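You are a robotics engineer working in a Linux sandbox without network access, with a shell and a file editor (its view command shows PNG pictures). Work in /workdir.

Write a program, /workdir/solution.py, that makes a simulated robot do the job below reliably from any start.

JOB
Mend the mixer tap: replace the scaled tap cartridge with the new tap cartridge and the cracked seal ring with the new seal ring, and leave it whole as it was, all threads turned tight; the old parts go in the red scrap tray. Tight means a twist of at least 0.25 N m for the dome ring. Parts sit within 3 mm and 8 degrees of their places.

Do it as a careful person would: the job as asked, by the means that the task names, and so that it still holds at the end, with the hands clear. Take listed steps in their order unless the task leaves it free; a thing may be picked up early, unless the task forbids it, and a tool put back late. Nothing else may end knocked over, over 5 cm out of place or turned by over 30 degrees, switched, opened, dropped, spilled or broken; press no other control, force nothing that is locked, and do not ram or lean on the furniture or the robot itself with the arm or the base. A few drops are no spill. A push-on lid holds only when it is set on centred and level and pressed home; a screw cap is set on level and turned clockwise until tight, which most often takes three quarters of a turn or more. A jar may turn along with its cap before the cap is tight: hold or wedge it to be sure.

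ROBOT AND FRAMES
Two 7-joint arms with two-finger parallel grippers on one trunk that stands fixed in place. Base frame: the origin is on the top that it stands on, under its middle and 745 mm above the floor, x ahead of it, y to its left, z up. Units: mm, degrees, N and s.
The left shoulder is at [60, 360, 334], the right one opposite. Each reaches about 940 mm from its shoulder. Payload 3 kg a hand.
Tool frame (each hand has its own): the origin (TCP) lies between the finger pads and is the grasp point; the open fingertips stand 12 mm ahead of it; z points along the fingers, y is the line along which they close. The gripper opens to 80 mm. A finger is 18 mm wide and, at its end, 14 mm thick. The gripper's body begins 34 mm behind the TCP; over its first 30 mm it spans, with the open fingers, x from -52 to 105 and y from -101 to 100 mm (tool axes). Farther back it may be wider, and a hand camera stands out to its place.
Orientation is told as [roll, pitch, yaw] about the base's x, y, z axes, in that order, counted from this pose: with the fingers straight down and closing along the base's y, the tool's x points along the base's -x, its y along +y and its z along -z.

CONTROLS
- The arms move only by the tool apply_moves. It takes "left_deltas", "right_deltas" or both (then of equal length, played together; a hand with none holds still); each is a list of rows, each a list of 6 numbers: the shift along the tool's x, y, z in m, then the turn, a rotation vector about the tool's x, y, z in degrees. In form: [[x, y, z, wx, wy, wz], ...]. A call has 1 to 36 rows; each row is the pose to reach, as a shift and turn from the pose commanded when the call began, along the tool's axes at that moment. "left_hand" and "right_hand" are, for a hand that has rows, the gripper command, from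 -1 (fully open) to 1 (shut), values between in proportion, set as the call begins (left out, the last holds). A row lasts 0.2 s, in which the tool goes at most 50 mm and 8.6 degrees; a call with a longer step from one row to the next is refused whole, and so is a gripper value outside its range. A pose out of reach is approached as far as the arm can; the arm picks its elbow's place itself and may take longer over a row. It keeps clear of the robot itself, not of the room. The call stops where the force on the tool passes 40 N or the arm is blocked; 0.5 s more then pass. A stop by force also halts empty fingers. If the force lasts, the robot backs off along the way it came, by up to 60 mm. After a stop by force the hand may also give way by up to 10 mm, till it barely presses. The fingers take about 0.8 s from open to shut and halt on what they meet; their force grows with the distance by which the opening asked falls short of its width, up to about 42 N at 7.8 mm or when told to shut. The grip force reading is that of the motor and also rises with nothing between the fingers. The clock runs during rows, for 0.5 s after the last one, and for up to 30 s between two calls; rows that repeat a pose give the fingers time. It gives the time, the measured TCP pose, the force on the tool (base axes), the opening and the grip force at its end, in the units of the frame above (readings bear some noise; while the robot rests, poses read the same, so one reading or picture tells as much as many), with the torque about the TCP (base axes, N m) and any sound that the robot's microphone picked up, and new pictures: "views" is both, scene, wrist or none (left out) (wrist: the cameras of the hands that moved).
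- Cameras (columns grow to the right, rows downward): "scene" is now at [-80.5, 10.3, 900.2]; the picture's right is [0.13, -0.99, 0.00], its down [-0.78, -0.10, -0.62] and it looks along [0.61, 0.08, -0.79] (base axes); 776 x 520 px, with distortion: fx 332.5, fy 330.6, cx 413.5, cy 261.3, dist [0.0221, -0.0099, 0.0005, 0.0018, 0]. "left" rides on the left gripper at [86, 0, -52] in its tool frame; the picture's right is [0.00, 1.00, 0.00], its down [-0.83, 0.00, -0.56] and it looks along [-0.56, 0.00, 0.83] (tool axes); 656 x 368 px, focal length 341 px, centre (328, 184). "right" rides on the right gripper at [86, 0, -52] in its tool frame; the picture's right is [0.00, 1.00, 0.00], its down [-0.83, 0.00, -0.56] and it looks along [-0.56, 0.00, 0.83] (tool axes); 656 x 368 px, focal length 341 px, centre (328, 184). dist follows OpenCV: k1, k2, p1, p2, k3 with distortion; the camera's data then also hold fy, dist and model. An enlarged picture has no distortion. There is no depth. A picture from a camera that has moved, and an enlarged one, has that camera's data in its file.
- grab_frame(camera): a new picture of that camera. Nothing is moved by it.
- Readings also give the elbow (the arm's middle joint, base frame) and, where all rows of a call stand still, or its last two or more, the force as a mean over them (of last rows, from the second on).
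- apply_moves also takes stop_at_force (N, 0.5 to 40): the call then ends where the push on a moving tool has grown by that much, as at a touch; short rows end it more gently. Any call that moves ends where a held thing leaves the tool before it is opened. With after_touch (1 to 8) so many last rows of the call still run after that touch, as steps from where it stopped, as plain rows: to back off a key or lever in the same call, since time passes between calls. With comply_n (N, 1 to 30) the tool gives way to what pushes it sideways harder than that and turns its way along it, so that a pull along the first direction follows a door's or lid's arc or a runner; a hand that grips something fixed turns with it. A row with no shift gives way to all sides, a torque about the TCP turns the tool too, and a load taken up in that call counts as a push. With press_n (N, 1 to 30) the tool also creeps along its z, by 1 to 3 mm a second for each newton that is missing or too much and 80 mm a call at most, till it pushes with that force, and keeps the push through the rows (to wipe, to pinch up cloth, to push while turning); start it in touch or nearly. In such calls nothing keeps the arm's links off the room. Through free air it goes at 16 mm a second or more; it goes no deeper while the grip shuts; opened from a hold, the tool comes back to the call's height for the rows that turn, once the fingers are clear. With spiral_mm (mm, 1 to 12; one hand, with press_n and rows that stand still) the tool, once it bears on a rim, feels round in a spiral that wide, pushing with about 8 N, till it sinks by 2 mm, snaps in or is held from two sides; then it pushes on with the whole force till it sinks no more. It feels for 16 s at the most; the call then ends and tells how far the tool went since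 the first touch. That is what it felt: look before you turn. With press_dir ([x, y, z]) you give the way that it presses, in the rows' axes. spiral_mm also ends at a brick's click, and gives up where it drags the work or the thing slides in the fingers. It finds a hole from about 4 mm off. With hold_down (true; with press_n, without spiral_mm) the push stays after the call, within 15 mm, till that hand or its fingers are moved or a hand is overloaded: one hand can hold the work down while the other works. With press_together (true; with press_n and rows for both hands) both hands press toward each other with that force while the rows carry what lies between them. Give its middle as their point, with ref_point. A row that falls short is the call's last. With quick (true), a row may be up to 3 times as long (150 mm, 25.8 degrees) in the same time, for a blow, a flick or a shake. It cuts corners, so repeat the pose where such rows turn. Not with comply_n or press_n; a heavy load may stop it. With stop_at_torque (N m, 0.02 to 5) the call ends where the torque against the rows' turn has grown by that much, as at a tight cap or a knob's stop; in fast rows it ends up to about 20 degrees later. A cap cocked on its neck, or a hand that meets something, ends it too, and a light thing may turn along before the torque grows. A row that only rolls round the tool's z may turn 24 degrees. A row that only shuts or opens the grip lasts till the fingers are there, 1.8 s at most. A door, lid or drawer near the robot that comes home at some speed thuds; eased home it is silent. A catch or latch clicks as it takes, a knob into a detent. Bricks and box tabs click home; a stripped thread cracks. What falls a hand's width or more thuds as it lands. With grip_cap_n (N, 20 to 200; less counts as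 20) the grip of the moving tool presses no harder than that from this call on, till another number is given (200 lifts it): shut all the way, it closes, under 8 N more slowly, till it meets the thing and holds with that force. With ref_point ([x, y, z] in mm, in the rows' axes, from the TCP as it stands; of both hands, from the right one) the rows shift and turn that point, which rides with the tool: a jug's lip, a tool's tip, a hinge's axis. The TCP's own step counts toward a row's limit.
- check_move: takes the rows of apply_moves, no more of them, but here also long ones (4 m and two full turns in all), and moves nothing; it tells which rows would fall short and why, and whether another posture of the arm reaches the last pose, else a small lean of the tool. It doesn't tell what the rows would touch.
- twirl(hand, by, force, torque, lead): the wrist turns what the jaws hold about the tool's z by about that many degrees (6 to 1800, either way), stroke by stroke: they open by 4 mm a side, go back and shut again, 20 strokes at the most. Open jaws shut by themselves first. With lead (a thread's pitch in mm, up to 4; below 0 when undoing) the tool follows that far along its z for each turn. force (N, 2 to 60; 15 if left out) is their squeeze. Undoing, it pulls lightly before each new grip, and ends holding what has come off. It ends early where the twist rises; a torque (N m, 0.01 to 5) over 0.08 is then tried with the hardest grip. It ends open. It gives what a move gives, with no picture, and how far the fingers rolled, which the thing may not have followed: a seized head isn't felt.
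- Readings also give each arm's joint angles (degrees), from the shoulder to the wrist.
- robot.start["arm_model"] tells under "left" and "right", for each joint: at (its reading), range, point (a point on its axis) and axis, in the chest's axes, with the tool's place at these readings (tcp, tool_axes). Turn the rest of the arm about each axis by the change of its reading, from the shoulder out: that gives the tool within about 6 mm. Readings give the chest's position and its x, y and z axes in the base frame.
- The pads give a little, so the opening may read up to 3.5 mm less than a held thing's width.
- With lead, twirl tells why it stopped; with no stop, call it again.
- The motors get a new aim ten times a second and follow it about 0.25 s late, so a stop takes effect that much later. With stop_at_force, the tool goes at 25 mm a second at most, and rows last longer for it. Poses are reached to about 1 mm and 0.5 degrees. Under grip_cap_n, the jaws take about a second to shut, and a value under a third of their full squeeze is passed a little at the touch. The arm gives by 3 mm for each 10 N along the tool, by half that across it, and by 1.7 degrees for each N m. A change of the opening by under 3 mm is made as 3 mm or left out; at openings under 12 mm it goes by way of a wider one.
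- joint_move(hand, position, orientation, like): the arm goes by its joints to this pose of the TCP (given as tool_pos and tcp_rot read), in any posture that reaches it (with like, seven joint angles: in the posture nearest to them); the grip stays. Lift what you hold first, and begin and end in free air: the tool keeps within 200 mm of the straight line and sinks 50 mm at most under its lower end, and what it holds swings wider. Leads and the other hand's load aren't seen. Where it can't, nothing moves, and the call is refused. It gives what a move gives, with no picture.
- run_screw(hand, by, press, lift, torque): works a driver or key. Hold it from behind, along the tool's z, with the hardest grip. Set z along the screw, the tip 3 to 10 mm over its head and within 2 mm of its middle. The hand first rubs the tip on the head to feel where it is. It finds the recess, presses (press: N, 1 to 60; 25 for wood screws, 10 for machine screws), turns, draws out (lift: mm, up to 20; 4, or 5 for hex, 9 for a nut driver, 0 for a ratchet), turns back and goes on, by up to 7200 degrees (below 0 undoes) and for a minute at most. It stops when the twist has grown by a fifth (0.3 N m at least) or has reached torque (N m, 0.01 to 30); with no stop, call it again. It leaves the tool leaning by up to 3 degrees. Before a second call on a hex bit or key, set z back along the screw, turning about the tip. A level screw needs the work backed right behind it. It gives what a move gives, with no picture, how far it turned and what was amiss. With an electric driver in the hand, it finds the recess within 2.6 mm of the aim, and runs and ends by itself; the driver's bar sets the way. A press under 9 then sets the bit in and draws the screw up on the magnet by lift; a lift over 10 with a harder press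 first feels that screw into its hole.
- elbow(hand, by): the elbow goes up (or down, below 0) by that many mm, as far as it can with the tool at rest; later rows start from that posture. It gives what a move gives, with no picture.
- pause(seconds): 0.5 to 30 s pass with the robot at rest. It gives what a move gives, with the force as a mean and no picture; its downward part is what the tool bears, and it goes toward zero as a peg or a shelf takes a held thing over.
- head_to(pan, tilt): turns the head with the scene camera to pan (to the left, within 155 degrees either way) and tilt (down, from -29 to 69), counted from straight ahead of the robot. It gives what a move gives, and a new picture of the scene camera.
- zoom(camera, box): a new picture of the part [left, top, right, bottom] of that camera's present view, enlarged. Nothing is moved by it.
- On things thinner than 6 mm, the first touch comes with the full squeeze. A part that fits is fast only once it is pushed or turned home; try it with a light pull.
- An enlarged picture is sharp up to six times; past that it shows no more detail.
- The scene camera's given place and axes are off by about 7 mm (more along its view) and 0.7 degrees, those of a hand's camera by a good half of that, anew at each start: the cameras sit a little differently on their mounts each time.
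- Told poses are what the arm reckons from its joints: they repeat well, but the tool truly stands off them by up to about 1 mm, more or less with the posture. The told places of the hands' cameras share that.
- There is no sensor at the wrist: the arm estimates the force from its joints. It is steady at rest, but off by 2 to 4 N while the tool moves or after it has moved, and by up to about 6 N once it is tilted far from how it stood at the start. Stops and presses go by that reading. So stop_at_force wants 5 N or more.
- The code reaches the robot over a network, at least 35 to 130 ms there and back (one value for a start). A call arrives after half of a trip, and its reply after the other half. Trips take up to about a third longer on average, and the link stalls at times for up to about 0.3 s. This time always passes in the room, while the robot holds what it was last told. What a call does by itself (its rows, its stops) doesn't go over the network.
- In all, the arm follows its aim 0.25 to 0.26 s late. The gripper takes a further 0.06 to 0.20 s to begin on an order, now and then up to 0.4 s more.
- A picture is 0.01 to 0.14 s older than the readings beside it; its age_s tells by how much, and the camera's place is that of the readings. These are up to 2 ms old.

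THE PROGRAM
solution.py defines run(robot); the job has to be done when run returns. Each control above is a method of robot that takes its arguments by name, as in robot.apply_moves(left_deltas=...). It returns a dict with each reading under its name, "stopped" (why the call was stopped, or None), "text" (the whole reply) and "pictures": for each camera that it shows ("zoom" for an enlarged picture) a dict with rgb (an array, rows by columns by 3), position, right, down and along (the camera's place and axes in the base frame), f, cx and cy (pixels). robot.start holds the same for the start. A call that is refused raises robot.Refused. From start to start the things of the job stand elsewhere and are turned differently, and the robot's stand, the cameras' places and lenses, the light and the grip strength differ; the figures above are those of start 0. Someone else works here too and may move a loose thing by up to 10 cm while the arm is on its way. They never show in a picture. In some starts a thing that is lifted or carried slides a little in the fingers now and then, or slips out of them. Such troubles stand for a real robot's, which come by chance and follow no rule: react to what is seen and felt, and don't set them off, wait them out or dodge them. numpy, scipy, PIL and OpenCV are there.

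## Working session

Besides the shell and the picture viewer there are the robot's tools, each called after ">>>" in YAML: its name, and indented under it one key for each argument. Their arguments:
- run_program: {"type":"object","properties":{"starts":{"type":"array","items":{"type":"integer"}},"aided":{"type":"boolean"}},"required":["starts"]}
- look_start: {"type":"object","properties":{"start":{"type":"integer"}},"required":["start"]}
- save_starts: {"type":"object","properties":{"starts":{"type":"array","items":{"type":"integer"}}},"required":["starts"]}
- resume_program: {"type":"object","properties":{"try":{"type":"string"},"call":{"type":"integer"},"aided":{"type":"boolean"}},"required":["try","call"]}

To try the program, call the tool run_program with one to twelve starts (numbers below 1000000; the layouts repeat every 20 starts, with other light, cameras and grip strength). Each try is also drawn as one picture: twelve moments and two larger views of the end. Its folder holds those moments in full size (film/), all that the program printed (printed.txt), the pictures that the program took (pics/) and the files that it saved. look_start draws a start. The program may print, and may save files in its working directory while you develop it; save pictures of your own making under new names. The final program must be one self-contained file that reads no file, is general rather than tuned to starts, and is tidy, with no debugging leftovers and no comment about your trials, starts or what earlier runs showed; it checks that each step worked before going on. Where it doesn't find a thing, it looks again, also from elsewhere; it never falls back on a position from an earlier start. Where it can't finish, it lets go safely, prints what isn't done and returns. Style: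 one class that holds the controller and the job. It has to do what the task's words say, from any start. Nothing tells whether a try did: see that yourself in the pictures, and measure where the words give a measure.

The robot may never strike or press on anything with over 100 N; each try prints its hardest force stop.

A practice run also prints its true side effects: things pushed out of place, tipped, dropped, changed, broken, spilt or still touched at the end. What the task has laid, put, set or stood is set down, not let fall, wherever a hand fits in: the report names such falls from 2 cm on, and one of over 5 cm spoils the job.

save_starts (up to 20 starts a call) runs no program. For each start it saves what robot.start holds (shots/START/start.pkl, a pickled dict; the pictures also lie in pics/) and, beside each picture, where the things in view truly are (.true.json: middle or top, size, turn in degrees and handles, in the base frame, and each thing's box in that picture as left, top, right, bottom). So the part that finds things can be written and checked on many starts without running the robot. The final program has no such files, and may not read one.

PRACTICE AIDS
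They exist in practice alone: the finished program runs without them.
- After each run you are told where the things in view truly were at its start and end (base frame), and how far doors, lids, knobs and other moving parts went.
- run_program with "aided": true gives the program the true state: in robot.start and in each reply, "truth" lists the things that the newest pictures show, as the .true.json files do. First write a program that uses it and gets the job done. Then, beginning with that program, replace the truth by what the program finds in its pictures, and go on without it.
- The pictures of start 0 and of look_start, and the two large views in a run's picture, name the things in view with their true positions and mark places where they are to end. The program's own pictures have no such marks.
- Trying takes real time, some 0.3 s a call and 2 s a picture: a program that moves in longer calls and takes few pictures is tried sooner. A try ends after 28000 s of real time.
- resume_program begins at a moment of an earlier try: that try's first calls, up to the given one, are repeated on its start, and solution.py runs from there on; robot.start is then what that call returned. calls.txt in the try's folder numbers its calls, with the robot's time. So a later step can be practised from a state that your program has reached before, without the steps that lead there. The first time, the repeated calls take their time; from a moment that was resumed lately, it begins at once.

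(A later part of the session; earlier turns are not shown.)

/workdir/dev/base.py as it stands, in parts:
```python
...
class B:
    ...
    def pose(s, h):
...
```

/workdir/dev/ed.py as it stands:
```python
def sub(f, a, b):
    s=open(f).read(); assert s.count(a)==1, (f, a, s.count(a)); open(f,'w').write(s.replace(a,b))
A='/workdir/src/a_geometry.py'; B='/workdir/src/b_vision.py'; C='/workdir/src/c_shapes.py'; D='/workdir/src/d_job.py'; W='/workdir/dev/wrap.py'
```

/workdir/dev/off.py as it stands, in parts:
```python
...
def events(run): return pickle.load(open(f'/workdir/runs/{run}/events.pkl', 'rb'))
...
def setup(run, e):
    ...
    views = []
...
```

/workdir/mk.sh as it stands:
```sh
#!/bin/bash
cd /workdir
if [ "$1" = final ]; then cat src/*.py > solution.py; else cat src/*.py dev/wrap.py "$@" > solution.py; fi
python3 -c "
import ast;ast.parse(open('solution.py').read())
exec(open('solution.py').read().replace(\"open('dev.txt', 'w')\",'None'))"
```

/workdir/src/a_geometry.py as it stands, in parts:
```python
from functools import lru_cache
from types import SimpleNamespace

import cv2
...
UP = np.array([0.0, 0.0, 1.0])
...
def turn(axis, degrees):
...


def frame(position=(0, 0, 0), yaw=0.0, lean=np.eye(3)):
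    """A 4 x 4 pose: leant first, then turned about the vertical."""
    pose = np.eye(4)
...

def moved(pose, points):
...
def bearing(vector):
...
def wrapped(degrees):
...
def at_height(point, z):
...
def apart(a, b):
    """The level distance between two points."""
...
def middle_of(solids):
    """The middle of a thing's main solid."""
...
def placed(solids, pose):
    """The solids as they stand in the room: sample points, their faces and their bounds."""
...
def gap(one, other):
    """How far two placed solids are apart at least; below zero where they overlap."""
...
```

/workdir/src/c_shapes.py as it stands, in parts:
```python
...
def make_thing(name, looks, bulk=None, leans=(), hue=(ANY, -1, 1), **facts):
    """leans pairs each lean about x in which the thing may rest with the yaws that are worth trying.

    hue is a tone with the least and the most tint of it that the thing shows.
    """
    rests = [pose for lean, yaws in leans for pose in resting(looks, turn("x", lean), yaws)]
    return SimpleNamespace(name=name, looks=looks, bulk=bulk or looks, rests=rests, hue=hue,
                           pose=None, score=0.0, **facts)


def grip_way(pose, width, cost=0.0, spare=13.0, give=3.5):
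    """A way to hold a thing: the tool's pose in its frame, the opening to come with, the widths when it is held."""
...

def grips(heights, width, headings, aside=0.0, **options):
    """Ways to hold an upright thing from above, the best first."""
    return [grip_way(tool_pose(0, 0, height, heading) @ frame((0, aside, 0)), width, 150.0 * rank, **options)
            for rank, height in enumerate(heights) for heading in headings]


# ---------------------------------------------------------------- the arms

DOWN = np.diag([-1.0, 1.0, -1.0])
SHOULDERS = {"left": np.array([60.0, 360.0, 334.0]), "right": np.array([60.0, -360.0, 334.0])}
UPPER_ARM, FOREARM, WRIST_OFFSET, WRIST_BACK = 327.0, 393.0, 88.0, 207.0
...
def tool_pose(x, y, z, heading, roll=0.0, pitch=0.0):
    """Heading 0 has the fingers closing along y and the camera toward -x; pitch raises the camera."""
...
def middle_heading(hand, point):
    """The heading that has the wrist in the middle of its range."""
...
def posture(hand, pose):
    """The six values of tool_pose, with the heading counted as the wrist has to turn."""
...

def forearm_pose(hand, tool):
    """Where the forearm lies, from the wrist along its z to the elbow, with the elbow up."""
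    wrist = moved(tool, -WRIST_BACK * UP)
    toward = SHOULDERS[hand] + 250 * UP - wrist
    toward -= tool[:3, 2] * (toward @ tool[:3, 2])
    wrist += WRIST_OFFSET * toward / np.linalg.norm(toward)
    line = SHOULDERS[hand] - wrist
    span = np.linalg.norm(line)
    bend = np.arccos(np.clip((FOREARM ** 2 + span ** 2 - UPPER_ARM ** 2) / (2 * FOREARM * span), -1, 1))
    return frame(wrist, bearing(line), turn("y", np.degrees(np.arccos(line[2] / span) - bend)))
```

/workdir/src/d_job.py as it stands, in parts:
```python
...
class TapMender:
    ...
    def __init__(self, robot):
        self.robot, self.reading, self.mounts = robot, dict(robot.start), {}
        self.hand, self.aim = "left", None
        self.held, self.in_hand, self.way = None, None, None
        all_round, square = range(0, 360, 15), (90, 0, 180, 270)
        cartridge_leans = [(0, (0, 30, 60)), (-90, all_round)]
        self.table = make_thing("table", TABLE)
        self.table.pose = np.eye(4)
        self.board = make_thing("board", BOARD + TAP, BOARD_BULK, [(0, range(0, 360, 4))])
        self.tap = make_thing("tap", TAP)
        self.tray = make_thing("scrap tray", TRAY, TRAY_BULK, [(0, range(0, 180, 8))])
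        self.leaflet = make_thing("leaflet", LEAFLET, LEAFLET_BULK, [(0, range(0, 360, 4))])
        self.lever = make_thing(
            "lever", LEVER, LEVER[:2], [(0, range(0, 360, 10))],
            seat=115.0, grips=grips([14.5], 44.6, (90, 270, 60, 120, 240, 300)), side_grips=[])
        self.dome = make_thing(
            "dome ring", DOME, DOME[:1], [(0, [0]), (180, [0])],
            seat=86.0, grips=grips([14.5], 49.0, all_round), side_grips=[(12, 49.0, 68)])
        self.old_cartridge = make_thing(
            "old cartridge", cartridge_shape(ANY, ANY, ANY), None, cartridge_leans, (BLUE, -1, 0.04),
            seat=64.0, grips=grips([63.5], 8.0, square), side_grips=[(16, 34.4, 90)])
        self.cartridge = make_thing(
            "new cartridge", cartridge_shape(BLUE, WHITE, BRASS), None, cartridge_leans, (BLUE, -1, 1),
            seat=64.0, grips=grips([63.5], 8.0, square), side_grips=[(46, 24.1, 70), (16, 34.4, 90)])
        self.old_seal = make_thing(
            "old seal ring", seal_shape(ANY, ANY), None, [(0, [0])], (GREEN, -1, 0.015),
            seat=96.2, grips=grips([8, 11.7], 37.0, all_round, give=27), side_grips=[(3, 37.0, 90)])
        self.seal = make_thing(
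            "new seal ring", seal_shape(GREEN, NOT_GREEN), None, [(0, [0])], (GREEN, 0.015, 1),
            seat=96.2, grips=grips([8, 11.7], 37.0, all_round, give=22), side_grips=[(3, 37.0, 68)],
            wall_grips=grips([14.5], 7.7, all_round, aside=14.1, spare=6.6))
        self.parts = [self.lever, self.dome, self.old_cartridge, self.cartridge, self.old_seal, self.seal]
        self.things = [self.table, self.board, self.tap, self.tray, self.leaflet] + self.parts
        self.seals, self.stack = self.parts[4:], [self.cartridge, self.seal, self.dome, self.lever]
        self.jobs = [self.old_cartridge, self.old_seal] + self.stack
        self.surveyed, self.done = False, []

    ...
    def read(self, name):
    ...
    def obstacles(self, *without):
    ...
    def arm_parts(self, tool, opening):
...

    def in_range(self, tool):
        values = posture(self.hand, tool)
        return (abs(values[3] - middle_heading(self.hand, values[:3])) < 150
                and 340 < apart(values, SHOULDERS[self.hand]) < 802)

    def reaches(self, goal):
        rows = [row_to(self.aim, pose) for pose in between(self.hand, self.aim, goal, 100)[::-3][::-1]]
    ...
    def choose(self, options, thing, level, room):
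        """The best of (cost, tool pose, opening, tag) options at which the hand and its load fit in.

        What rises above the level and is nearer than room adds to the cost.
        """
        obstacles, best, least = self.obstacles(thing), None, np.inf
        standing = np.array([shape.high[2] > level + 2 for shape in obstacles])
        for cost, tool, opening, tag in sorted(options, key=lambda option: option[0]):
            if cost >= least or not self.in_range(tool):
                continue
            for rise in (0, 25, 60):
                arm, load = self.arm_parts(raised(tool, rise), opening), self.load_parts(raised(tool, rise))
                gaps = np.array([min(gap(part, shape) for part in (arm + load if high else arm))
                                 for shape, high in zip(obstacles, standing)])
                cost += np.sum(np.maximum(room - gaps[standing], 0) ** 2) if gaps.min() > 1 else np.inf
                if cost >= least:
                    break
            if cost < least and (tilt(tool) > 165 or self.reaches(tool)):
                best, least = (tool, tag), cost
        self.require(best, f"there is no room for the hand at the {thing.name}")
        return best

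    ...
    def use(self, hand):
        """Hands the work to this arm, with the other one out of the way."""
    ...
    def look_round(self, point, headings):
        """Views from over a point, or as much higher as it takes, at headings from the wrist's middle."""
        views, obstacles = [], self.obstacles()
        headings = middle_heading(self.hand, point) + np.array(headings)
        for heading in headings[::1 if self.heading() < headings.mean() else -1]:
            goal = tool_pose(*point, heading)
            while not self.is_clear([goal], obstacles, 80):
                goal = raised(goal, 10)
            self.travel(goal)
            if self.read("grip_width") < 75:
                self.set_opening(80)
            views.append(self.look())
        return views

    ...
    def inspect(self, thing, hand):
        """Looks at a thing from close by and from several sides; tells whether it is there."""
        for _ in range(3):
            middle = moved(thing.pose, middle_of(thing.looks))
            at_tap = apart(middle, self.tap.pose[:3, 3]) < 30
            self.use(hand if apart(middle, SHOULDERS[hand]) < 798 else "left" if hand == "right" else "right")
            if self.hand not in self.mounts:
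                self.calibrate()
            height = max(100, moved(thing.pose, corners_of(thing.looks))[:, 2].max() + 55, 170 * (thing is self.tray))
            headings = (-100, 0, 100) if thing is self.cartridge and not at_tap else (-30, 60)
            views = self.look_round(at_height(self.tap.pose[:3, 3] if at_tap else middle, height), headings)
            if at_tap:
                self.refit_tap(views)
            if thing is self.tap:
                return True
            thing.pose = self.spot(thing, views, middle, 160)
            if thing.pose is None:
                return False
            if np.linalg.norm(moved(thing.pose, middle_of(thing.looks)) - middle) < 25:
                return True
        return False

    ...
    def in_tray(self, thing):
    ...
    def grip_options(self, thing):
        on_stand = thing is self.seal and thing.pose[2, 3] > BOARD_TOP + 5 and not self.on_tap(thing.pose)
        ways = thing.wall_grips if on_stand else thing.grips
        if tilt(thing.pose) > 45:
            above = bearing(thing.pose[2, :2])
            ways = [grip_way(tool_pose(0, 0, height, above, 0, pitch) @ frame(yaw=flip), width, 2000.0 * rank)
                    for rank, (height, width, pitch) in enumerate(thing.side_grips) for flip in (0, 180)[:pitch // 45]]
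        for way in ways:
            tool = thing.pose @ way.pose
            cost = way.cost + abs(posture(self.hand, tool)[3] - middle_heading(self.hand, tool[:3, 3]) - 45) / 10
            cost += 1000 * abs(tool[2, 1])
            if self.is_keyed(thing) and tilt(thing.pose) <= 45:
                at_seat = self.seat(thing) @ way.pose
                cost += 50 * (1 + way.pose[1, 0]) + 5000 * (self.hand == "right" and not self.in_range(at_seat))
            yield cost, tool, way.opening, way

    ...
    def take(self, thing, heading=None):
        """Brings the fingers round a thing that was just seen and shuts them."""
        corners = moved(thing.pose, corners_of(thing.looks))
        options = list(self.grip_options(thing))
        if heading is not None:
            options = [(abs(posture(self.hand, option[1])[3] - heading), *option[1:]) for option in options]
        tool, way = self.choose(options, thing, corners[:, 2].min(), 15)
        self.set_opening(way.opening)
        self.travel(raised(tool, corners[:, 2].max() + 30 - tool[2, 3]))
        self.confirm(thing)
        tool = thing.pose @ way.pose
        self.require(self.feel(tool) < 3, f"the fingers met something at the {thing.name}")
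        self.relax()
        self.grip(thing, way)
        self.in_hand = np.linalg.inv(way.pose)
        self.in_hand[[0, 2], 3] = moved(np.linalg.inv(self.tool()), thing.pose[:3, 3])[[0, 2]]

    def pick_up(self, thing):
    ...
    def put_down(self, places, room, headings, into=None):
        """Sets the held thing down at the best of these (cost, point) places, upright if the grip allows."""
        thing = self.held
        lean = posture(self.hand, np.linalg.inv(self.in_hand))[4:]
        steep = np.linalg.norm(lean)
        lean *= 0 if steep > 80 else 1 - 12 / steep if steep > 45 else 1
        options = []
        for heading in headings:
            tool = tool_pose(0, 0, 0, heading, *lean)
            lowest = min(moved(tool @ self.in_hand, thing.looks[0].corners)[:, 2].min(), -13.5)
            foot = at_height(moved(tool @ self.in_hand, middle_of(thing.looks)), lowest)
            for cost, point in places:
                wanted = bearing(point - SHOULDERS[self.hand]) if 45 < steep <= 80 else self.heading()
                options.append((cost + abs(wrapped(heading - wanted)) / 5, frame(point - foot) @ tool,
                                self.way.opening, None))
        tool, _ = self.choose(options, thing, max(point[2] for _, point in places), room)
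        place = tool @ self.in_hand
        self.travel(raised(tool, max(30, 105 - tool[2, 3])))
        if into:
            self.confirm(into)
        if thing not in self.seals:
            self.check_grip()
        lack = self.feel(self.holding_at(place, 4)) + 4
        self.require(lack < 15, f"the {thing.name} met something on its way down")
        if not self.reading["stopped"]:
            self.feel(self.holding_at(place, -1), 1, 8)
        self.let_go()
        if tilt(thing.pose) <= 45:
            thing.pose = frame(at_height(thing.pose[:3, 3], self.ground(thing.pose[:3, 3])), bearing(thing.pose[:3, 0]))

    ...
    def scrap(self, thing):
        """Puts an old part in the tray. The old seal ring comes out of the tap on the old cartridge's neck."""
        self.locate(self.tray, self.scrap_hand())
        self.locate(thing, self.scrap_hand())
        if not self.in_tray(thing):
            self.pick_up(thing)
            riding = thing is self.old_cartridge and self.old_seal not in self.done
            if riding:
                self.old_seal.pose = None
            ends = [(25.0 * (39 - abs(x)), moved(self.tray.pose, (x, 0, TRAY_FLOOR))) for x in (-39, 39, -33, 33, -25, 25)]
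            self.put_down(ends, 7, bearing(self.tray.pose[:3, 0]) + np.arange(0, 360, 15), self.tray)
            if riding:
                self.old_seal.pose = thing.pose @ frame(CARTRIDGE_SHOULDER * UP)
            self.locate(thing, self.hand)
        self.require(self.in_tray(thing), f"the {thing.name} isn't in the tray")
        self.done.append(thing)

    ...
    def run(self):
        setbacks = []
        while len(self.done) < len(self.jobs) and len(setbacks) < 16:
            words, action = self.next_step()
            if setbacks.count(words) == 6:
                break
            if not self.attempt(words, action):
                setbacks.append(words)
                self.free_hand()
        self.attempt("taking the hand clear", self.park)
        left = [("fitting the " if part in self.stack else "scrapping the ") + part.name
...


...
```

>>> run_program:
  starts: [7,8,9,10,11,12]
  aided: true

```text
start 7: the program ran to its end; ended at 604 s after 376 calls; force stops 0; side effects: none; picture: runs/043_start7/film.png
truly, at the start (base frame, mm): tap cartridge middle [590.0, 318.0, 18.0], turned -42.0 degrees; seal ring middle [541.0, 202.0, 23.0], turned 45.0 degrees; dome ring middle [431.0, 21.0, 98.0], turned 45.0 degrees; tap lever middle [454.0, -2.0, 131.0], turned 45.0 degrees; red scrap tray top [593.0, 69.0, 16.0], turned -134.0 degrees; mixer tap leaflet middle [240.0, 217.0, 133.0], turned 53.0 degrees; tap body middle [450.0, 2.0, 54.0], turned 45.0 degrees; scrap tray middle [593.0, 69.0, 25.0], turned -134.0 degrees; mixer tap board middle [442.0, 11.0, 11.0], turned 45.0 degrees; blue pyjama top middle [350.0, 582.0, 39.0], its own corners (two of the hem, then the upper outer ends) [[538.0, 566.0, 2.0],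 [334.0, 769.0, 2.0], [316.0, 647.0, 47.0], [410.0, 546.0, 47.0]], the middle of its top edge [420.0, 654.0, 47.0], 43% lying open
truly, at the end (base frame, mm): tap cartridge middle [432.0, 20.0, 98.0], turned 45.0 degrees; seal ring middle [431.0, 21.0, 99.0], turned 45.0 degrees; dome ring middle [431.0, 21.0, 98.0], turned -135.0 degrees; tap lever middle [454.0, -2.0, 131.0], turned 44.0 degrees; scaled tap cartridge middle [568.0, 39.0, 50.0], turned 46.0 degrees; cracked seal ring middle [620.0, 96.0, 19.0], turned 136.0 degrees; red scrap tray top [593.0, 69.0, 16.0], turned -134.0 degrees; blue pyjama top middle [350.0, 582.0, 39.0], its own corners (two of the hem, then the upper outer ends) [[538.0, 566.0, 2.0], [334.0, 769.0, 2.0], [316.0, 647.0, 47.0], [410.0, 546.0, 47.0]], the middle of its top edge [420.0, 654.0, 47.0], 43% lying open
Trouble in fitting the new cartridge: the new cartridge slipped out of the fingers
The tap is mended.

start 8: the program ran to its end; ended at 491 s after 302 calls; force stops 1, the hardest at 40 N; side effects: none; picture: runs/043_start8/film.png
truly, at the start (base frame, mm): tap cartridge middle [454.0, 134.0, 46.0], turned -77.0 degrees; seal ring middle [541.0, 202.0, 23.0], turned 45.0 degrees; dome ring middle [431.0, 21.0, 98.0], turned 45.0 degrees; tap lever middle [454.0, -2.0, 131.0], turned 45.0 degrees; red scrap tray top [580.0, 51.0, 16.0], turned 142.0 degrees; scrap tray middle [580.0, 51.0, 25.0], turned 142.0 degrees; tap body middle [450.0, 2.0, 54.0], turned 45.0 degrees; mixer tap leaflet middle [216.0, 206.0, 133.0], turned 31.0 degrees; mixer tap board middle [442.0, 11.0, 11.0], turned 45.0 degrees
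truly, at the end (base frame, mm): tap cartridge middle [433.0, 21.0, 98.0], turned 44.0 degrees; seal ring middle [433.0, 22.0, 99.0], turned 60.0 degrees; dome ring middle [432.0, 22.0, 98.0], turned -179.0 degrees; tap lever middle [454.0, -2.0, 131.0], turned 44.0 degrees; scaled tap cartridge middle [552.0, 75.0, 50.0], turned 53.0 degrees; cracked seal ring middle [612.0, 28.0, 19.0], turned 38.0 degrees; red scrap tray top [582.0, 52.0, 16.0], turned 143.0 degrees; blue pyjama top middle [350.0, 582.0, 39.0], its own corners (two of the hem, then the upper outer ends) [[538.0, 566.0, 2.0], [334.0, 769.0, 2.0], [316.0, 647.0, 47.0], [410.0, 546.0, 47.0]], the middle of its top edge [420.0, 654.0, 47.0], 43% lying open
The tap is mended.

start 9: the program ran to its end; ended at 560 s after 342 calls; force stops 1, the hardest at 42 N; side effects: mixer old cartridge was dropped, not set down; picture: runs/043_start9/film.png
truly, at the start (base frame, mm): tap cartridge middle [428.0, 219.0, 46.0], turned 117.0 degrees; seal ring middle [506.0, 237.0, 23.0], turned 45.0 degrees; dome ring middle [396.0, 57.0, 98.0], turned 45.0 degrees; tap lever middle [419.0, 34.0, 131.0], turned 45.0 degrees; red scrap tray top [568.0, 125.0, 16.0], turned 45.0 degrees; scrap tray middle [568.0, 125.0, 25.0], turned 45.0 degrees; blue pyjama top middle [315.0, 618.0, 39.0], its own corners (two of the hem, then the upper outer ends) [[503.0, 601.0, 2.0], [298.0, 804.0, 2.0], [281.0, 682.0, 47.0], [375.0, 582.0, 47.0]], the middle of its top edge [385.0, 689.0, 47.0], 43% lying open; tap body middle [415.0, 38.0, 54.0], turned 45.0 degrees; mixer tap board middle [407.0, 46.0, 11.0], turned 45.0 degrees
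truly, at the end (base frame, mm): tap cartridge middle [397.0, 55.0, 98.0], turned 45.0 degrees; seal ring middle [395.0, 56.0, 99.0], turned 15.0 degrees; dome ring middle [395.0, 56.0, 98.0], turned 146.0 degrees; tap lever middle [418.0, 32.0, 131.0], turned 43.0 degrees; scaled tap cartridge middle [551.0, 93.0, 50.0], turned 42.0 degrees; cracked seal ring middle [600.0, 153.0, 19.0], turned 133.0 degrees; red scrap tray top [573.0, 126.0, 16.0], turned 43.0 degrees; blue pyjama top middle [315.0, 618.0, 39.0], its own corners (two of the hem, then the upper outer ends) [[503.0, 601.0, 2.0], [298.0, 804.0, 2.0], [281.0, 682.0, 47.0], [375.0, 582.0, 47.0]], the middle of its top edge [385.0, 689.0, 47.0], 43% lying open
Trouble in scrapping the old cartridge: the old cartridge slipped out of the fingers
Trouble in scrapping the old cartridge: the old cartridge slipped out of the fingers
The tap is mended.

start 10: the program ran to its end; ended at 485 s after 250 calls; force stops 0; side effects: none; picture: runs/043_start10/film.png
truly, at the start (base frame, mm): tap cartridge middle [529.0, 267.0, 46.0], turned -34.0 degrees; seal ring middle [541.0, 202.0, 23.0], turned 45.0 degrees; dome ring middle [431.0, 21.0, 98.0], turned 45.0 degrees; tap lever middle [454.0, -2.0, 131.0], turned 45.0 degrees; red scrap tray top [585.0, 115.0, 16.0], turned -125.0 degrees; tap body middle [450.0, 2.0, 54.0], turned 45.0 degrees; mixer tap board middle [442.0, 11.0, 11.0], turned 45.0 degrees; scrap tray middle [585.0, 115.0, 25.0], turned -125.0 degrees; blue pyjama top middle [350.0, 582.0, 39.0], its own corners (two of the hem, then the upper outer ends) [[538.0, 566.0, 2.0], [334.0, 769.0, 2.0], [316.0, 647.0, 47.0], [410.0, 546.0, 47.0]], the middle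 of its top edge [420.0, 654.0, 47.0], 43% lying open
truly, at the end (base frame, mm): tap cartridge middle [488.0, 329.0, 17.0], turned -161.0 degrees; seal ring middle [541.0, 202.0, 23.0], turned 45.0 degrees; dome ring middle [290.0, -6.0, 24.0], turned 105.0 degrees; tap lever middle [340.0, -122.0, 28.0], turned 14.0 degrees; scaled tap cartridge middle [565.0, 82.0, 50.0], turned 40.0 degrees; cracked seal ring middle [608.0, 147.0, 19.0], turned 145.0 degrees; red scrap tray top [585.0, 115.0, 16.0], turned -125.0 degrees; blue pyjama top middle [350.0, 582.0, 39.0], its own corners (two of the hem, then the upper outer ends) [[538.0, 566.0, 2.0], [334.0, 769.0, 2.0], [316.0, 647.0, 47.0], [410.0, 546.0, 47.0]], the middle of its top edge [420.0, 654.0, 47.0], 43% lying open
Trouble in fitting the new cartridge: the new cartridge slipped out of the fingers
Trouble in fitting the new cartridge: there is no room for the hand at the new cartridge
Trouble in fitting the new cartridge: there is no room for the hand at the new cartridge
Trouble in fitting the new cartridge: there is no room for the hand at the new cartridge
Trouble in fitting the new cartridge: there is no room for the hand at the new cartridge
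Trouble in fitting the new cartridge: there is no room for the hand at the new cartridge
Not done: fitting the new cartridge, fitting the new seal ring, fitting the dome ring, fitting the lever

start 11: the program ran to its end; ended at 576 s after 346 calls; force stops 1, the hardest at 40 N; side effects: none; picture: runs/043_start11/film.png
truly, at the start (base frame, mm): tap cartridge middle [638.0, 252.0, 16.0], turned 136.0 degrees; seal ring middle [541.0, 202.0, 23.0], turned 45.0 degrees; dome ring middle [431.0, 21.0, 98.0], turned 45.0 degrees; tap lever middle [454.0, -2.0, 131.0], turned 45.0 degrees; red scrap tray top [603.0, 90.0, 16.0], turned 45.0 degrees; tap body middle [450.0, 2.0, 54.0], turned 45.0 degrees; scrap tray middle [603.0, 90.0, 25.0], turned 45.0 degrees; mixer tap board middle [442.0, 11.0, 11.0], turned 45.0 degrees
truly, at the end (base frame, mm): tap cartridge middle [433.0, 21.0, 98.0], turned 45.0 degrees; seal ring middle [431.0, 21.0, 99.0], turned 28.0 degrees; dome ring middle [432.0, 22.0, 98.0], turned 158.0 degrees; tap lever middle [454.0, -2.0, 131.0], turned 43.0 degrees; scaled tap cartridge middle [578.0, 61.0, 50.0], turned 44.0 degrees; cracked seal ring middle [632.0, 118.0, 19.0], turned 150.0 degrees; red scrap tray top [605.0, 89.0, 16.0], turned 44.0 degrees; blue pyjama top middle [350.0, 582.0, 39.0], its own corners (two of the hem, then the upper outer ends) [[538.0, 566.0, 2.0], [334.0, 769.0, 2.0], [316.0, 647.0, 47.0], [410.0, 546.0, 47.0]], the middle of its top edge [420.0, 654.0, 47.0], 43% lying open
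The tap is mended.

start 12: the program ran to its end; ended at 608 s after 351 calls; force stops 1, the hardest at 40 N; side effects: none; picture: runs/043_start12/film.png
truly, at the start (base frame, mm): tap cartridge middle [692.0, 278.0, 17.0], turned -45.0 degrees; seal ring middle [612.0, 202.0, 23.0], turned 45.0 degrees; dome ring middle [502.0, 21.0, 98.0], turned 45.0 degrees; tap lever middle [525.0, -2.0, 131.0], turned 45.0 degrees; red scrap tray top [674.0, 90.0, 16.0], turned 45.0 degrees; tap body middle [521.0, 2.0, 54.0], turned 45.0 degrees; mixer tap board middle [513.0, 11.0, 11.0], turned 45.0 degrees; mixer tap leaflet middle [263.0, 130.0, 133.0], turned 51.0 degrees; blue pyjama top middle [421.0, 582.0, 39.0], its own corners (two of the hem, then the upper outer ends) [[609.0, 566.0, 2.0], [404.0, 769.0, 2.0], [387.0, 647.0, 47.0], [481.0, 546.0, 47.0]], the middle of its top edge [491.0, 654.0, 47.0], 43% lying open; scrap tray middle [674.0, 90.0, 25.0], turned 45.0 degrees
truly, at the end (base frame, mm): tap cartridge middle [502.0, 20.0, 98.0], turned 45.0 degrees; seal ring middle [501.0, 21.0, 99.0], turned 30.0 degrees; dome ring middle [501.0, 21.0, 98.0], turned 168.0 degrees; tap lever middle [525.0, -1.0, 131.0], turned 47.0 degrees; scaled tap cartridge middle [648.0, 60.0, 50.0], turned 45.0 degrees; cracked seal ring middle [701.0, 118.0, 19.0], turned 106.0 degrees; red scrap tray top [674.0, 90.0, 16.0], turned 45.0 degrees; blue pyjama top middle [421.0, 582.0, 39.0], its own corners (two of the hem, then the upper outer ends) [[609.0, 566.0, 2.0], [404.0, 769.0, 2.0], [387.0, 647.0, 47.0], [481.0, 546.0, 47.0]], the middle of its top edge [491.0, 654.0, 47.0], 43% lying open
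The tap is mended.
```

```bash
cd /workdir; awk '/# scrap old cart/{f=1} /# refit new cartridge/{f=0} f' runs/043_start9/dev.txt | grep  'HEARD\|STOP\|^#\|!!\|spot\|choose\|confirm\|check_grip' | cut -c1-190; echo; awk '/# refit new cartridge/{f=1} f' runs/043_start10/dev.txt | grep  'HEARD\|STOP\|^#\|!!\|spot\|choose\|confirm\|check' | cut -c1-190 | head -30; grep leaflet runs/043_start10/dev.txt | cut -c1-150
```

```text
# scrap old cartridge (call 90 t162.1)
  spot [0.1s] scrap tray: p [567.4, 124.3, 11.8] yaw 44.9 tilt 0.0 | err [-0.6, -0.7, -0.7] true yaw 45.0 tilt 0 like [0.82, 0.79]
  spot [0.1s] old cartridge: p [395.1, 55.9, 63.7] yaw 43.7 tilt 0.0 | err [0.1, -0.2, -0.3] true yaw 45.0 tilt 0 like [0.66, 0.73] tint 0.00
# pick_up old cartridge (call 98 t174.0)
  choose [0.0s] [395.1, 55.9, 127.2, 133.7, 0.0, 0.0]
  confirm [0.0s] old cartridge p [395.1, 55.9, 63.7] yaw 43.7 tilt 0.0 | err [0.2, -0.2, -0.3] true yaw 45.0 tilt 0 like 0.39
# put_down scrap tray (call 105 t184.3)
  choose [0.0s] [539.8, 96.8, 79.0, 134.9, 0.0, 0.0]
    106 t185.7 r n14 d[70.0, -132.9, 34.2, 0.0, -0.1, -1.4]  -> [407.9, 59.3, 179.8] [0.1, 0.1, 134.0] F [-0.6, 0.8, 0.8] T -0.02 w 0.0 g 31.0  STOP stopped in row 4 (right hand): the held t
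  !! put_down: the old cartridge slipped out of the fingers
  !! scrap: the old cartridge slipped out of the fingers
# free_hand (call 106 t185.7)
# scrap old cartridge (call 108 t187.6)
  spot [0.1s] scrap tray: p [567.7, 124.7, 12.1] yaw 45.0 tilt 0.0 | err [-0.3, -0.3, -0.4] true yaw 45.0 tilt 0 like [0.82, 0.84]
  spot [0.9s] old cartridge: p [394.6, 56.0, 63.5] yaw 44.2 tilt 0.0 | err [-0.3, -0.0, -0.5] true yaw 44.0 tilt 0 like [0.69, 0.63] tint -0.05
  spot [0.1s] old cartridge: p [394.7, 56.0, 64.0] yaw 43.7 tilt 0.0 | err [-0.2, -0.0, -0.0] true yaw 44.0 tilt 0 like [0.48, 0.62] tint -0.06
# pick_up old cartridge (call 121 t205.2)
  choose [0.0s] [394.7, 56.0, 127.5, 133.7, 0.0, 0.0]
  confirm [0.0s] old cartridge p [394.7, 56.0, 64.0] yaw 43.7 tilt 0.0 | err [-0.3, -0.1, -0.0] true yaw 44.0 tilt 0 like 0.41
# put_down scrap tray (call 128 t215.4)
  choose [0.0s] [540.4, 96.8, 79.8, 135.0, 0.0, 0.0]
    129 t218.5 r n14 d[71.2, -133.4, 33.9, -0.1, -0.0, -1.2]  -> [540.5, 96.5, 153.3] [0.0, 0.1, 134.8] F [0.3, 1.5, 0.9] T 0.06 w 0.0 g 30.8 HEARD thud STOP stopped in row 13 (right hand): 
  !! put_down: the old cartridge slipped out of the fingers
  !! scrap: the old cartridge slipped out of the fingers
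# free_hand (call 129 t218.5)
# scrap old cartridge (call 131 t220.7)
  spot [0.1s] scrap tray: p [567.6, 124.5, 12.0] yaw 45.0 tilt 0.0 | err [-0.4, -0.5, -0.5] true yaw 45.0 tilt 0 like [0.81, 0.83]
  spot [2.0s] old cartridge: p [545.9, 91.5, 15.7] yaw 43.7 tilt 0.0 | err [-0.0, -0.6, -0.3] true yaw 44.0 tilt 0 like [0.48, 0.6] tint -0.06
  spot [0.1s] old cartridge: p [545.6, 91.6, 16.4] yaw 44.0 tilt 0.0 | err [-0.3, -0.5, 0.4] true yaw 44.0 tilt 0 like [0.55, 0.57] tint -0.11
# scrap old seal ring (call 144 t237.8)
  spot [0.1s] scrap tray: p [567.8, 125.1, 11.9] yaw 45.0 tilt 0.0 | err [-0.2, 0.1, -0.6] true yaw 45.0 tilt 0 like [0.79, 0.82]
  spot [0.8s] old seal ring: p [546.1, 91.9, 47.6] yaw 44.0 tilt 0.0 | err [0.1, -0.1, -0.4] true yaw 42.0 tilt 0 like [0.0, 0.0, 0.55, 0.55] tint -0.08
  spot [0.1s] old seal ring: p [546.3, 91.6, 47.7] yaw 43.9 tilt 0.0 | err [0.3, -0.4, -0.3] true yaw 42.0 tilt 0 like [0.68, 0.64] tint -0.08
# pick_up old seal ring (call 160 t262.0)
  choose [0.1s] [546.3, 91.6, 55.7, 133.9, 0.0, 0.0]
  confirm [0.0s] old seal ring p [546.2, 91.8, 47.7] yaw 43.9 tilt 0.0 | err [0.2, -0.2, -0.3] true yaw 42.0 tilt 0 like 0.47
# put_down scrap tray (call 167 t274.5)
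  choose [0.3s] [595.3, 152.5, 29.4, 225.0, 0.0, 0.0]
  confirm [0.0s] scrap tray p [568.1, 125.0, 11.9] yaw 44.9 tilt 0.0 | err [0.1, 0.0, -0.6] true yaw 45.0 tilt 0 like 0.74
  spot [1.0s] old seal ring: p [600.4, 152.8, 16.4] yaw -0.0 tilt 0.0 | err [0.4, -0.2, 0.4] true yaw 133.0 tilt 0 like [0.71, 0.79] tint -0.09

# refit new cartridge (call 142 t240.4)
# fit_cartridge (call 142 t240.4)
  spot [1.5s] new cartridge: p [529.9, 269.5, 12.3] yaw -33.7 tilt 0.0 | err [0.1, 0.2, 0.3] true yaw -34.0 tilt 0 like [0.81, 0.68, 0.83] tint 0.10
# pick_up new cartridge (call 152 t257.5)
  choose [0.0s] [529.9, 269.5, 75.8, 56.3, 0.0, 0.0]
  confirm [0.0s] new cartridge p [529.7, 269.2, 12.3] yaw -33.7 tilt 0.0 | err [-0.2, -0.0, 0.3] true yaw -34.0 tilt 0 like 0.62
    160 t271.9 r n15 d[260.8, -54.5, -83.9, 0.1, 0.0, -78.9]  -> [528.2, 265.5, 159.3] [0.1, 0.0, 57.5] F [1.1, -0.9, -0.7] T -0.15 w 0.0 g 35.6  STOP stopped in row 5 (right hand): the held
  !! fit_cartridge: the new cartridge slipped out of the fingers
  !! refit: the new cartridge slipped out of the fingers
# free_hand (call 160 t271.9)
# refit new cartridge (call 162 t273.9)
# fit_cartridge (call 162 t273.9)
  spot [3.6s] new cartridge: p [499.9, 298.2, 17.2] yaw -158.9 tilt 88.9 | err [-0.6, 0.9, 0.0] true yaw -161.0 tilt 90 like [0.76, 0.67, 0.8] tint 0.15
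  spot [1.4s] new cartridge: p [501.2, 298.0, 18.0] yaw -160.5 tilt 89.9 | err [0.8, 0.6, 0.2] true yaw -161.0 tilt 90 like [0.56, 0.58, 0.55] tint 0.09
# pick_up new cartridge (call 196 t338.5)
  !! choose: there is no room for the hand at the new cartridge
  !! pick_up: there is no room for the hand at the new cartridge
  !! fit_cartridge: there is no room for the hand at the new cartridge
  !! refit: there is no room for the hand at the new cartridge
# free_hand (call 196 t338.5)
# refit new cartridge (call 197 t342.0)
# fit_cartridge (call 197 t342.0)
  spot [1.3s] new cartridge: p [501.2, 297.9, 17.9] yaw -160.2 tilt 89.8 | err [0.6, 0.6, 0.2] true yaw -161.0 tilt 90 like [0.62, 0.66, 0.59] tint 0.09
# pick_up new cartridge (call 209 t373.6)
  !! choose: there is no room for the hand at the new cartridge
  !! pick_up: there is no room for the hand at the new cartridge
  !! fit_cartridge: there is no room for the hand at the new cartridge
  !! refit: there is no room for the hand at the new cartridge
# free_hand (call 209 t373.6)
# refit new cartridge (call 210 t377.2)
  spot [4.5s] leaflet: p [223.3, 206.2, 3.2] yaw 38.1 tilt 0.0 | err [1.3, -1.8, 3.2] true yaw 38.0 tilt 0 like [0.75, 0.0, 0.73, 0.69, 0.29]
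```

```bash
cd /workdir/dev; cat > t7.py <<'E'
exec(open('off.py').read())
run='043_start10'
es=[e for e in events(run) if e['kind']=='spot' and e['name']=='new cartridge']
for e in es[2:5]:
    m,thing,views=setup(run,e); thing.pose=e['pose']
    print(e['hand'],np.round(thing.pose[:3,3]), np.round(moved(np.linalg.inv(m.board.pose),thing.pose[:3,3])), np.round((np.linalg.inv(m.board.pose)@thing.pose)[:3,2],2))
    for cost,tool,opening,way in m.grip_options(thing):
        obs=[(t.name,s) for t in m.things if t is not thing and t.pose is not None for s in placed(t.bulk,t.pose)]
        g=sorted((round(min(gap(p,s) for p in m.arm_parts(tool,opening)),1),n) for n,s in obs)[:2]
        print('  ',round(cost),np.round(posture(m.hand,tool)),m.in_range(tool),g)
cv2.imwrite('/workdir/v.png',np.hstack([v.raw for v in views[:2]])[...,::-1])
E
python3 t7.py
```

```text
right [500. 298.  17.] [244. 146.  17.] [0.43 0.9  0.02]
   22 [485. 342.  18. -71.  -0. -19.] False [(np.float64(-22.3), 'leaflet'), (np.float64(5.3), 'table')]
   2022 [495. 313.  17. -71.  -0.   1.] False [(np.float64(-24.8), 'leaflet'), (np.float64(7.3), 'table')]
   2004 [495. 313.  17. 109.   0.  -1.] True [(np.float64(-24.8), 'leaflet'), (np.float64(7.3), 'table')]
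left [501. 298.  18.] [245. 145.  18.] [0.43 0.9  0.  ]
   7 [486. 341.  18. -71.   0. -20.] True [(np.float64(-55.6), 'leaflet'), (np.float64(5.2), 'table')]
   2006 [496. 313.  18. -71.   0.   0.] True [(np.float64(-24.4), 'leaflet'), (np.float64(8.0), 'table')]
   2012 [496. 313.  18. 109.  -0.  -0.] False [(np.float64(-24.4), 'leaflet'), (np.float64(8.0), 'table')]
left [501. 298.  18.] [245. 145.  18.] [0.43 0.9  0.  ]
   7 [486. 341.  18. -71.   0. -20.] True [(np.float64(-55.7), 'leaflet'), (np.float64(5.3), 'table')]
   2006 [496. 313.  18. -71.   0.   0.] True [(np.float64(-24.4), 'leaflet'), (np.float64(7.9), 'table')]
   2012 [496. 313.  18. 109.  -0.  -0.] False [(np.float64(-24.4), 'leaflet'), (np.float64(7.9), 'table')]
```

View /workdir/v.png

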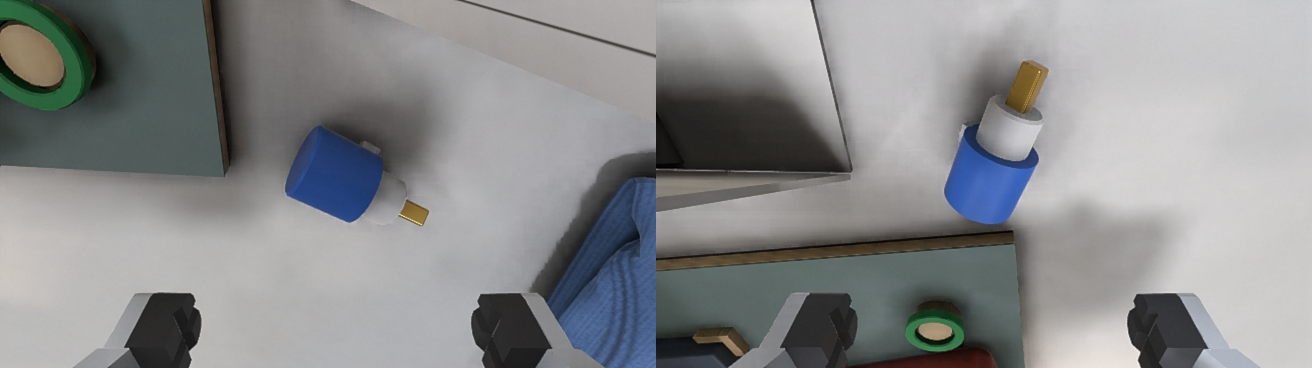

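```bash
cd /workdir/dev; python3 - <<'E'
from ed import *
sub(C, '''# ---------------------------------------------------------------- the arms
''', '''def side_grips(height, width, pitch, skews=(0,), cost=0.0, **options):
    """Ways to hold a thing that lies with its x upward; the tool is so far from its axis and turned by a skew."""
    return [grip_way(tool_pose(0, 0, height, 0, 0, pitch) @ frame(yaw=skew), width, cost, **options) for skew in skews]


# ---------------------------------------------------------------- the arms
''')
s=open(C).read().replace('''for heading in headings]


def side_grips''','''for heading in headings]


def side_grips'''); open(C,'w').write(s)
sub(D, '''        self.table = make_thing''', '''        lying = (side_grips(16, 34.4, 90, (0, 180), 2000) + side_grips(34, 67.6, 90, (90, 270), 2300, give=6)
                 + side_grips(16, 50.0, 90, (45, 135, 225, 315), 2600, give=19))
        self.table = make_thing''')
sub(D, "side_grips=[(12, 49.0, 68)])", "side_grips=side_grips(12, 49.0, 50))")
sub(D, "side_grips=[(16, 34.4, 90)])", "side_grips=lying)")
sub(D, "side_grips=[(46, 24.1, 70), (16, 34.4, 90)])", "side_grips=side_grips(46, 24.1, 70) + lying)")
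sub(D, "give=27), side_grips=[(3, 37.0, 90)])", "give=27), side_grips=side_grips(3, 37.0, 90, (0, 180), give=27))")
sub(D, "side_grips=[(3, 37.0, 68)],", "side_grips=side_grips(3, 37.0, 50, give=22),")
sub(D, '''            above = bearing(thing.pose[2, :2])
            ways = [grip_way(tool_pose(0, 0, height, above, 0, pitch) @ frame(yaw=flip), width, 2000.0 * rank)
                    for rank, (height, width, pitch) in enumerate(thing.side_grips) for flip in (0, 180)[:pitch // 45]]
''', '''            above = frame(yaw=bearing(thing.pose[2, :2]))
            ways = [SimpleNamespace(**{**vars(way), "pose": above @ way.pose}) for way in thing.side_grips]
''')
sub(D, '''        if not self.in_tray(thing):
            self.pick_up(thing)
            riding''', '''        if not self.in_tray(thing) or self.tries < 4:
            self.pick_up(thing)
            riding''')
sub(D, '''            if setbacks.count(words) == 6:
                break
''', '''            self.tries = setbacks.count(words)
            if self.tries == 6:
                break
''')
sub(D, "self.surveyed, self.done = False, []", "self.surveyed, self.done, self.tries = False, [], 0")
E
cd ..; ./mk.sh; cd dev; python3 t7.py | head -24; grep -n "" ../runs/043_start10/calls.txt | sed -n 160,164p | cut -c1-120
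```

```text
right [500. 298.  17.] [244. 146.  17.] [0.43 0.9  0.02]
   22 [485. 342.  18. -71.  -0. -19.] False [(np.float64(-22.3), 'leaflet'), (np.float64(5.3), 'table')]
   2022 [495. 313.  17. -71.  -0.   1.] False [(np.float64(-24.8), 'leaflet'), (np.float64(7.3), 'table')]
   2004 [495. 313.  17. 109.   0.  -1.] True [(np.float64(-24.8), 'leaflet'), (np.float64(7.3), 'table')]
   2324 [489. 330.  18. 199.  -1.  -0.] False [(np.float64(6.8), 'table'), (np.float64(10.9), 'board')]
   2332 [489. 330.  18.  19.   1.   0.] False [(np.float64(-28.5), 'leaflet'), (np.float64(6.8), 'table')]
   2623 [495. 313.  17. 244.  -1.   1.] True [(np.float64(-4.8), 'leaflet'), (np.float64(3.3), 'board')]
   2614 [495. 313.  17. 154.  -1.  -1.] True [(np.float64(6.7), 'table'), (np.float64(9.4), 'leaflet')]
   2621 [495. 313.  17.  64.   1.  -1.] True [(np.float64(-4.8), 'leaflet'), (np.float64(3.3), 'board')]
   2630 [495. 313.  17. -26.   1.   1.] True [(np.float64(-1.1), 'leaflet'), (np.float64(6.7), 'table')]
left [501. 298.  18.] [245. 145.  18.] [0.43 0.9  0.  ]
   7 [486. 341.  18. -71.   0. -20.] True [(np.float64(-55.6), 'leaflet'), (np.float64(5.2), 'table')]
   2006 [496. 313.  18. -71.   0.   0.] True [(np.float64(-24.4), 'leaflet'), (np.float64(8.0), 'table')]
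   2012 [496. 313.  18. 109.  -0.  -0.] False [(np.float64(-24.4), 'leaflet'), (np.float64(8.0), 'table')]
   2317 [ 490.  330.   18. -161.   -0.    0.] True [(np.float64(-32.9), 'leaflet'), (np.float64(7.9), 'table')]
   2304 [490. 330.  18.  19.   0.  -0.] True [(np.float64(-32.9), 'leaflet'), (np.float64(7.9), 'table')]
   2612 [ 496.  313.   18. -116.   -0.    0.] True [(np.float64(-23.3), 'leaflet'), (np.float64(2.2), 'board')]
   2621 [ 496.  313.   18. -206.   -0.   -0.] False [(np.float64(-23.3), 'leaflet'), (np.float64(7.9), 'table')]
   2608 [496. 313.  18.  64.   0.  -0.] True [(np.float64(-23.3), 'leaflet'), (np.float64(2.2), 'board')]
   2603 [496. 313.  18. -26.   0.   0.] True [(np.float64(-23.3), 'leaflet'), (np.float64(7.9), 'table')]
left [501. 298.  18.] [245. 145.  18.] [0.43 0.9  0.  ]
   7 [486. 341.  18. -71.   0. -20.] True [(np.float64(-55.7), 'leaflet'), (np.float64(5.3), 'table')]
   2006 [496. 313.  18. -71.   0.   0.] True [(np.float64(-24.4), 'leaflet'), (np.float64(7.9), 'table')]
   2012 [496. 313.  18. 109.  -0.  -0.] False [(np.float64(-24.4), 'leaflet'), (np.float64(7.9), 'table')]
160:160 271.9 s apply_moves
161:161 272.9 s apply_moves
162:162 273.9 s apply_moves
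163:163 276.8 s apply_moves
164:164 278.4 s apply_moves
```

```bash
cd /workdir/dev; python3 - <<'E'
from ed import *
sub(C, '''def forearm_pose(hand, tool):
    """Where the forearm lies, from the wrist along its z to the elbow, with the elbow up."""
    wrist = moved(tool, -WRIST_BACK * UP)
    toward = SHOULDERS[hand] + 250 * UP - wrist
    toward -= tool[:3, 2] * (toward @ tool[:3, 2])
    wrist += WRIST_OFFSET * toward / np.linalg.norm(toward)
    line = SHOULDERS[hand] - wrist
''', '''def wrist_place(hand, tool):
    behind = moved(tool, -WRIST_BACK * UP)
    toward = SHOULDERS[hand] + 250 * UP - behind
    toward -= tool[:3, 2] * (toward @ tool[:3, 2])
    return behind + WRIST_OFFSET * toward / np.linalg.norm(toward)


def in_range(hand, tool):
    """Tells whether the arm can stretch and its wrist can turn that far."""
    values = posture(hand, tool)
    return (abs(values[3] - middle_heading(hand, values[:3])) < 150 and apart(values, SHOULDERS[hand]) > 340
            and np.linalg.norm(wrist_place(hand, tool) - SHOULDERS[hand]) < UPPER_ARM + FOREARM)


def forearm_pose(hand, tool):
    """Where the forearm lies, from the wrist along its z to the elbow, with the elbow up."""
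    wrist = wrist_place(hand, tool)
    line = SHOULDERS[hand] - wrist
''')
sub(D, '''    def in_range(self, tool):
        values = posture(self.hand, tool)
        return (abs(values[3] - middle_heading(self.hand, values[:3])) < 150
                and 340 < apart(values, SHOULDERS[self.hand]) < 802)

''', '')
sub(D, "not self.in_range(tool):", "not in_range(self.hand, tool):")
sub(D, "5000 * (self.hand == \"right\" and not self.in_range(at_seat))", "1500 * (not in_range(\"right\", at_seat))")
sub(C, '''def grips(heights''', '''def altered(way, pose, extra_cost=0.0):
    return SimpleNamespace(**{**vars(way), "pose": pose, "cost": way.cost + extra_cost})


def grips(heights''')
sub(C, "pose=None, score=0.0, **facts)", "pose=None, score=0.0, hemmed_in=False, **facts)")
sub(D, '''            ways = [SimpleNamespace(**{**vars(way), "pose": above @ way.pose}) for way in thing.side_grips]
        for way in ways:
''', '''            ways = [altered(way, above @ way.pose) for way in thing.side_grips]
        leaning = [altered(way, way.pose @ frame(lean=turn("y", pitch)), 3000) for way in ways for pitch in (-18, 18)]
        for way in ways + leaning:
''')
sub(D, '''        tool, way = self.choose(options, thing, corners[:, 2].min(), 15)
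''', '''        thing.hemmed_in = not thing.hemmed_in
        tool, way = self.choose(options, thing, corners[:, 2].min(), 15)
        thing.hemmed_in = False
''')
sub(D, "options = [(abs(posture(self.hand, option[1])[3] - heading), *option[1:]) for option in options]",
       "options = [(way.cost + abs(posture(self.hand, tool)[3] - heading), tool, opening, way)\n                       for _, tool, opening, way in options]")
sub(D, '''            self.use(hand if apart(middle, SHOULDERS[hand]) < 798 else "left" if hand == "right" else "right")
''', '''            suits = (apart(middle, SHOULDERS[hand]) < 796) != thing.hemmed_in
            self.use(hand if suits else "left" if hand == "right" else "right")
''')
sub(D, '''        views, obstacles = [], self.obstacles()
''', '''        views, obstacles, outward = [], self.obstacles(), at_height(point - SHOULDERS[self.hand], 0)
        point = point - outward * max(0.0, 1 - 796 / np.linalg.norm(outward))
''')
sub(D, '''        lean = posture(self.hand, np.linalg.inv(self.in_hand))[4:]
        steep = np.linalg.norm(lean)
        lean *= 0 if steep > 80 else 1 - 12 / steep if steep > 45 else 1
        options = []
        for heading in headings:
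            tool = tool_pose(0, 0, 0, heading, *lean)
            lowest = min(moved(tool @ self.in_hand, thing.looks[0].corners)[:, 2].min(), -13.5)
            foot = at_height(moved(tool @ self.in_hand, middle_of(thing.looks)), lowest)
            for cost, point in places:
                wanted = bearing(point - SHOULDERS[self.hand]) if 45 < steep <= 80 else self.heading()
                options.append((cost + abs(wrapped(heading - wanted)) / 5, frame(point - foot) @ tool,
                                self.way.opening, None))
''', '''        lean = posture(self.hand, np.linalg.inv(self.in_hand))[4:]
        steep = np.linalg.norm(lean)
        shares = [0] if steep > 80 else [1 - 12 / steep, 0] if steep > 45 else [1, 0]
        options = []
        for (rank, share), heading in product(enumerate(shares), headings):
            tool = tool_pose(0, 0, 0, heading, *share * lean)
            lowest = min(moved(tool @ self.in_hand, thing.looks[0].corners)[:, 2].min(), -13.5)
            foot = at_height(moved(tool @ self.in_hand, middle_of(thing.looks)), lowest)
            for cost, point in places:
                wanted = bearing(point - SHOULDERS[self.hand]) if share * steep > 30 else self.heading()
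                options.append((cost + 3000 * rank + abs(wrapped(heading - wanted)) / 5, frame(point - foot) @ tool,
                                self.way.opening, None))
''')
sub(A, "from functools import lru_cache\n", "from functools import lru_cache\nfrom itertools import product\n")
E
cd ..; ./mk.sh; cd dev; sed -i 's/m.in_range(tool)/in_range(m.hand,tool)/; s/^        print(.  .,round/        if g[0][0]>1 and in_range(m.hand,tool): print("  ",round/' t7.py; python3 t7.py | head -24
```

```text
right [500. 298.  17.] [244. 146.  17.] [0.43 0.9  0.02]
   2614 [495. 313.  17. 154.  -1.  -1.] True [(np.float64(6.7), 'table'), (np.float64(9.4), 'leaflet')]
left [501. 298.  18.] [245. 145.  18.] [0.43 0.9  0.  ]
   5317 [ 490.  330.   18. -161.   -0.  -18.] True [(np.float64(5.3), 'table'), (np.float64(10.1), 'board')]
   5603 [496. 313.  18. -26.   0.  18.] True [(np.float64(5.3), 'table'), (np.float64(7.3), 'leaflet')]
left [501. 298.  18.] [245. 145.  18.] [0.43 0.9  0.  ]
   5319 [ 490.  330.   18. -160.   -0.  -18.] True [(np.float64(5.2), 'table'), (np.float64(10.1), 'board')]
   5605 [496. 313.  18. -26.   0.  18.] True [(np.float64(5.2), 'table'), (np.float64(6.9), 'leaflet')]
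```

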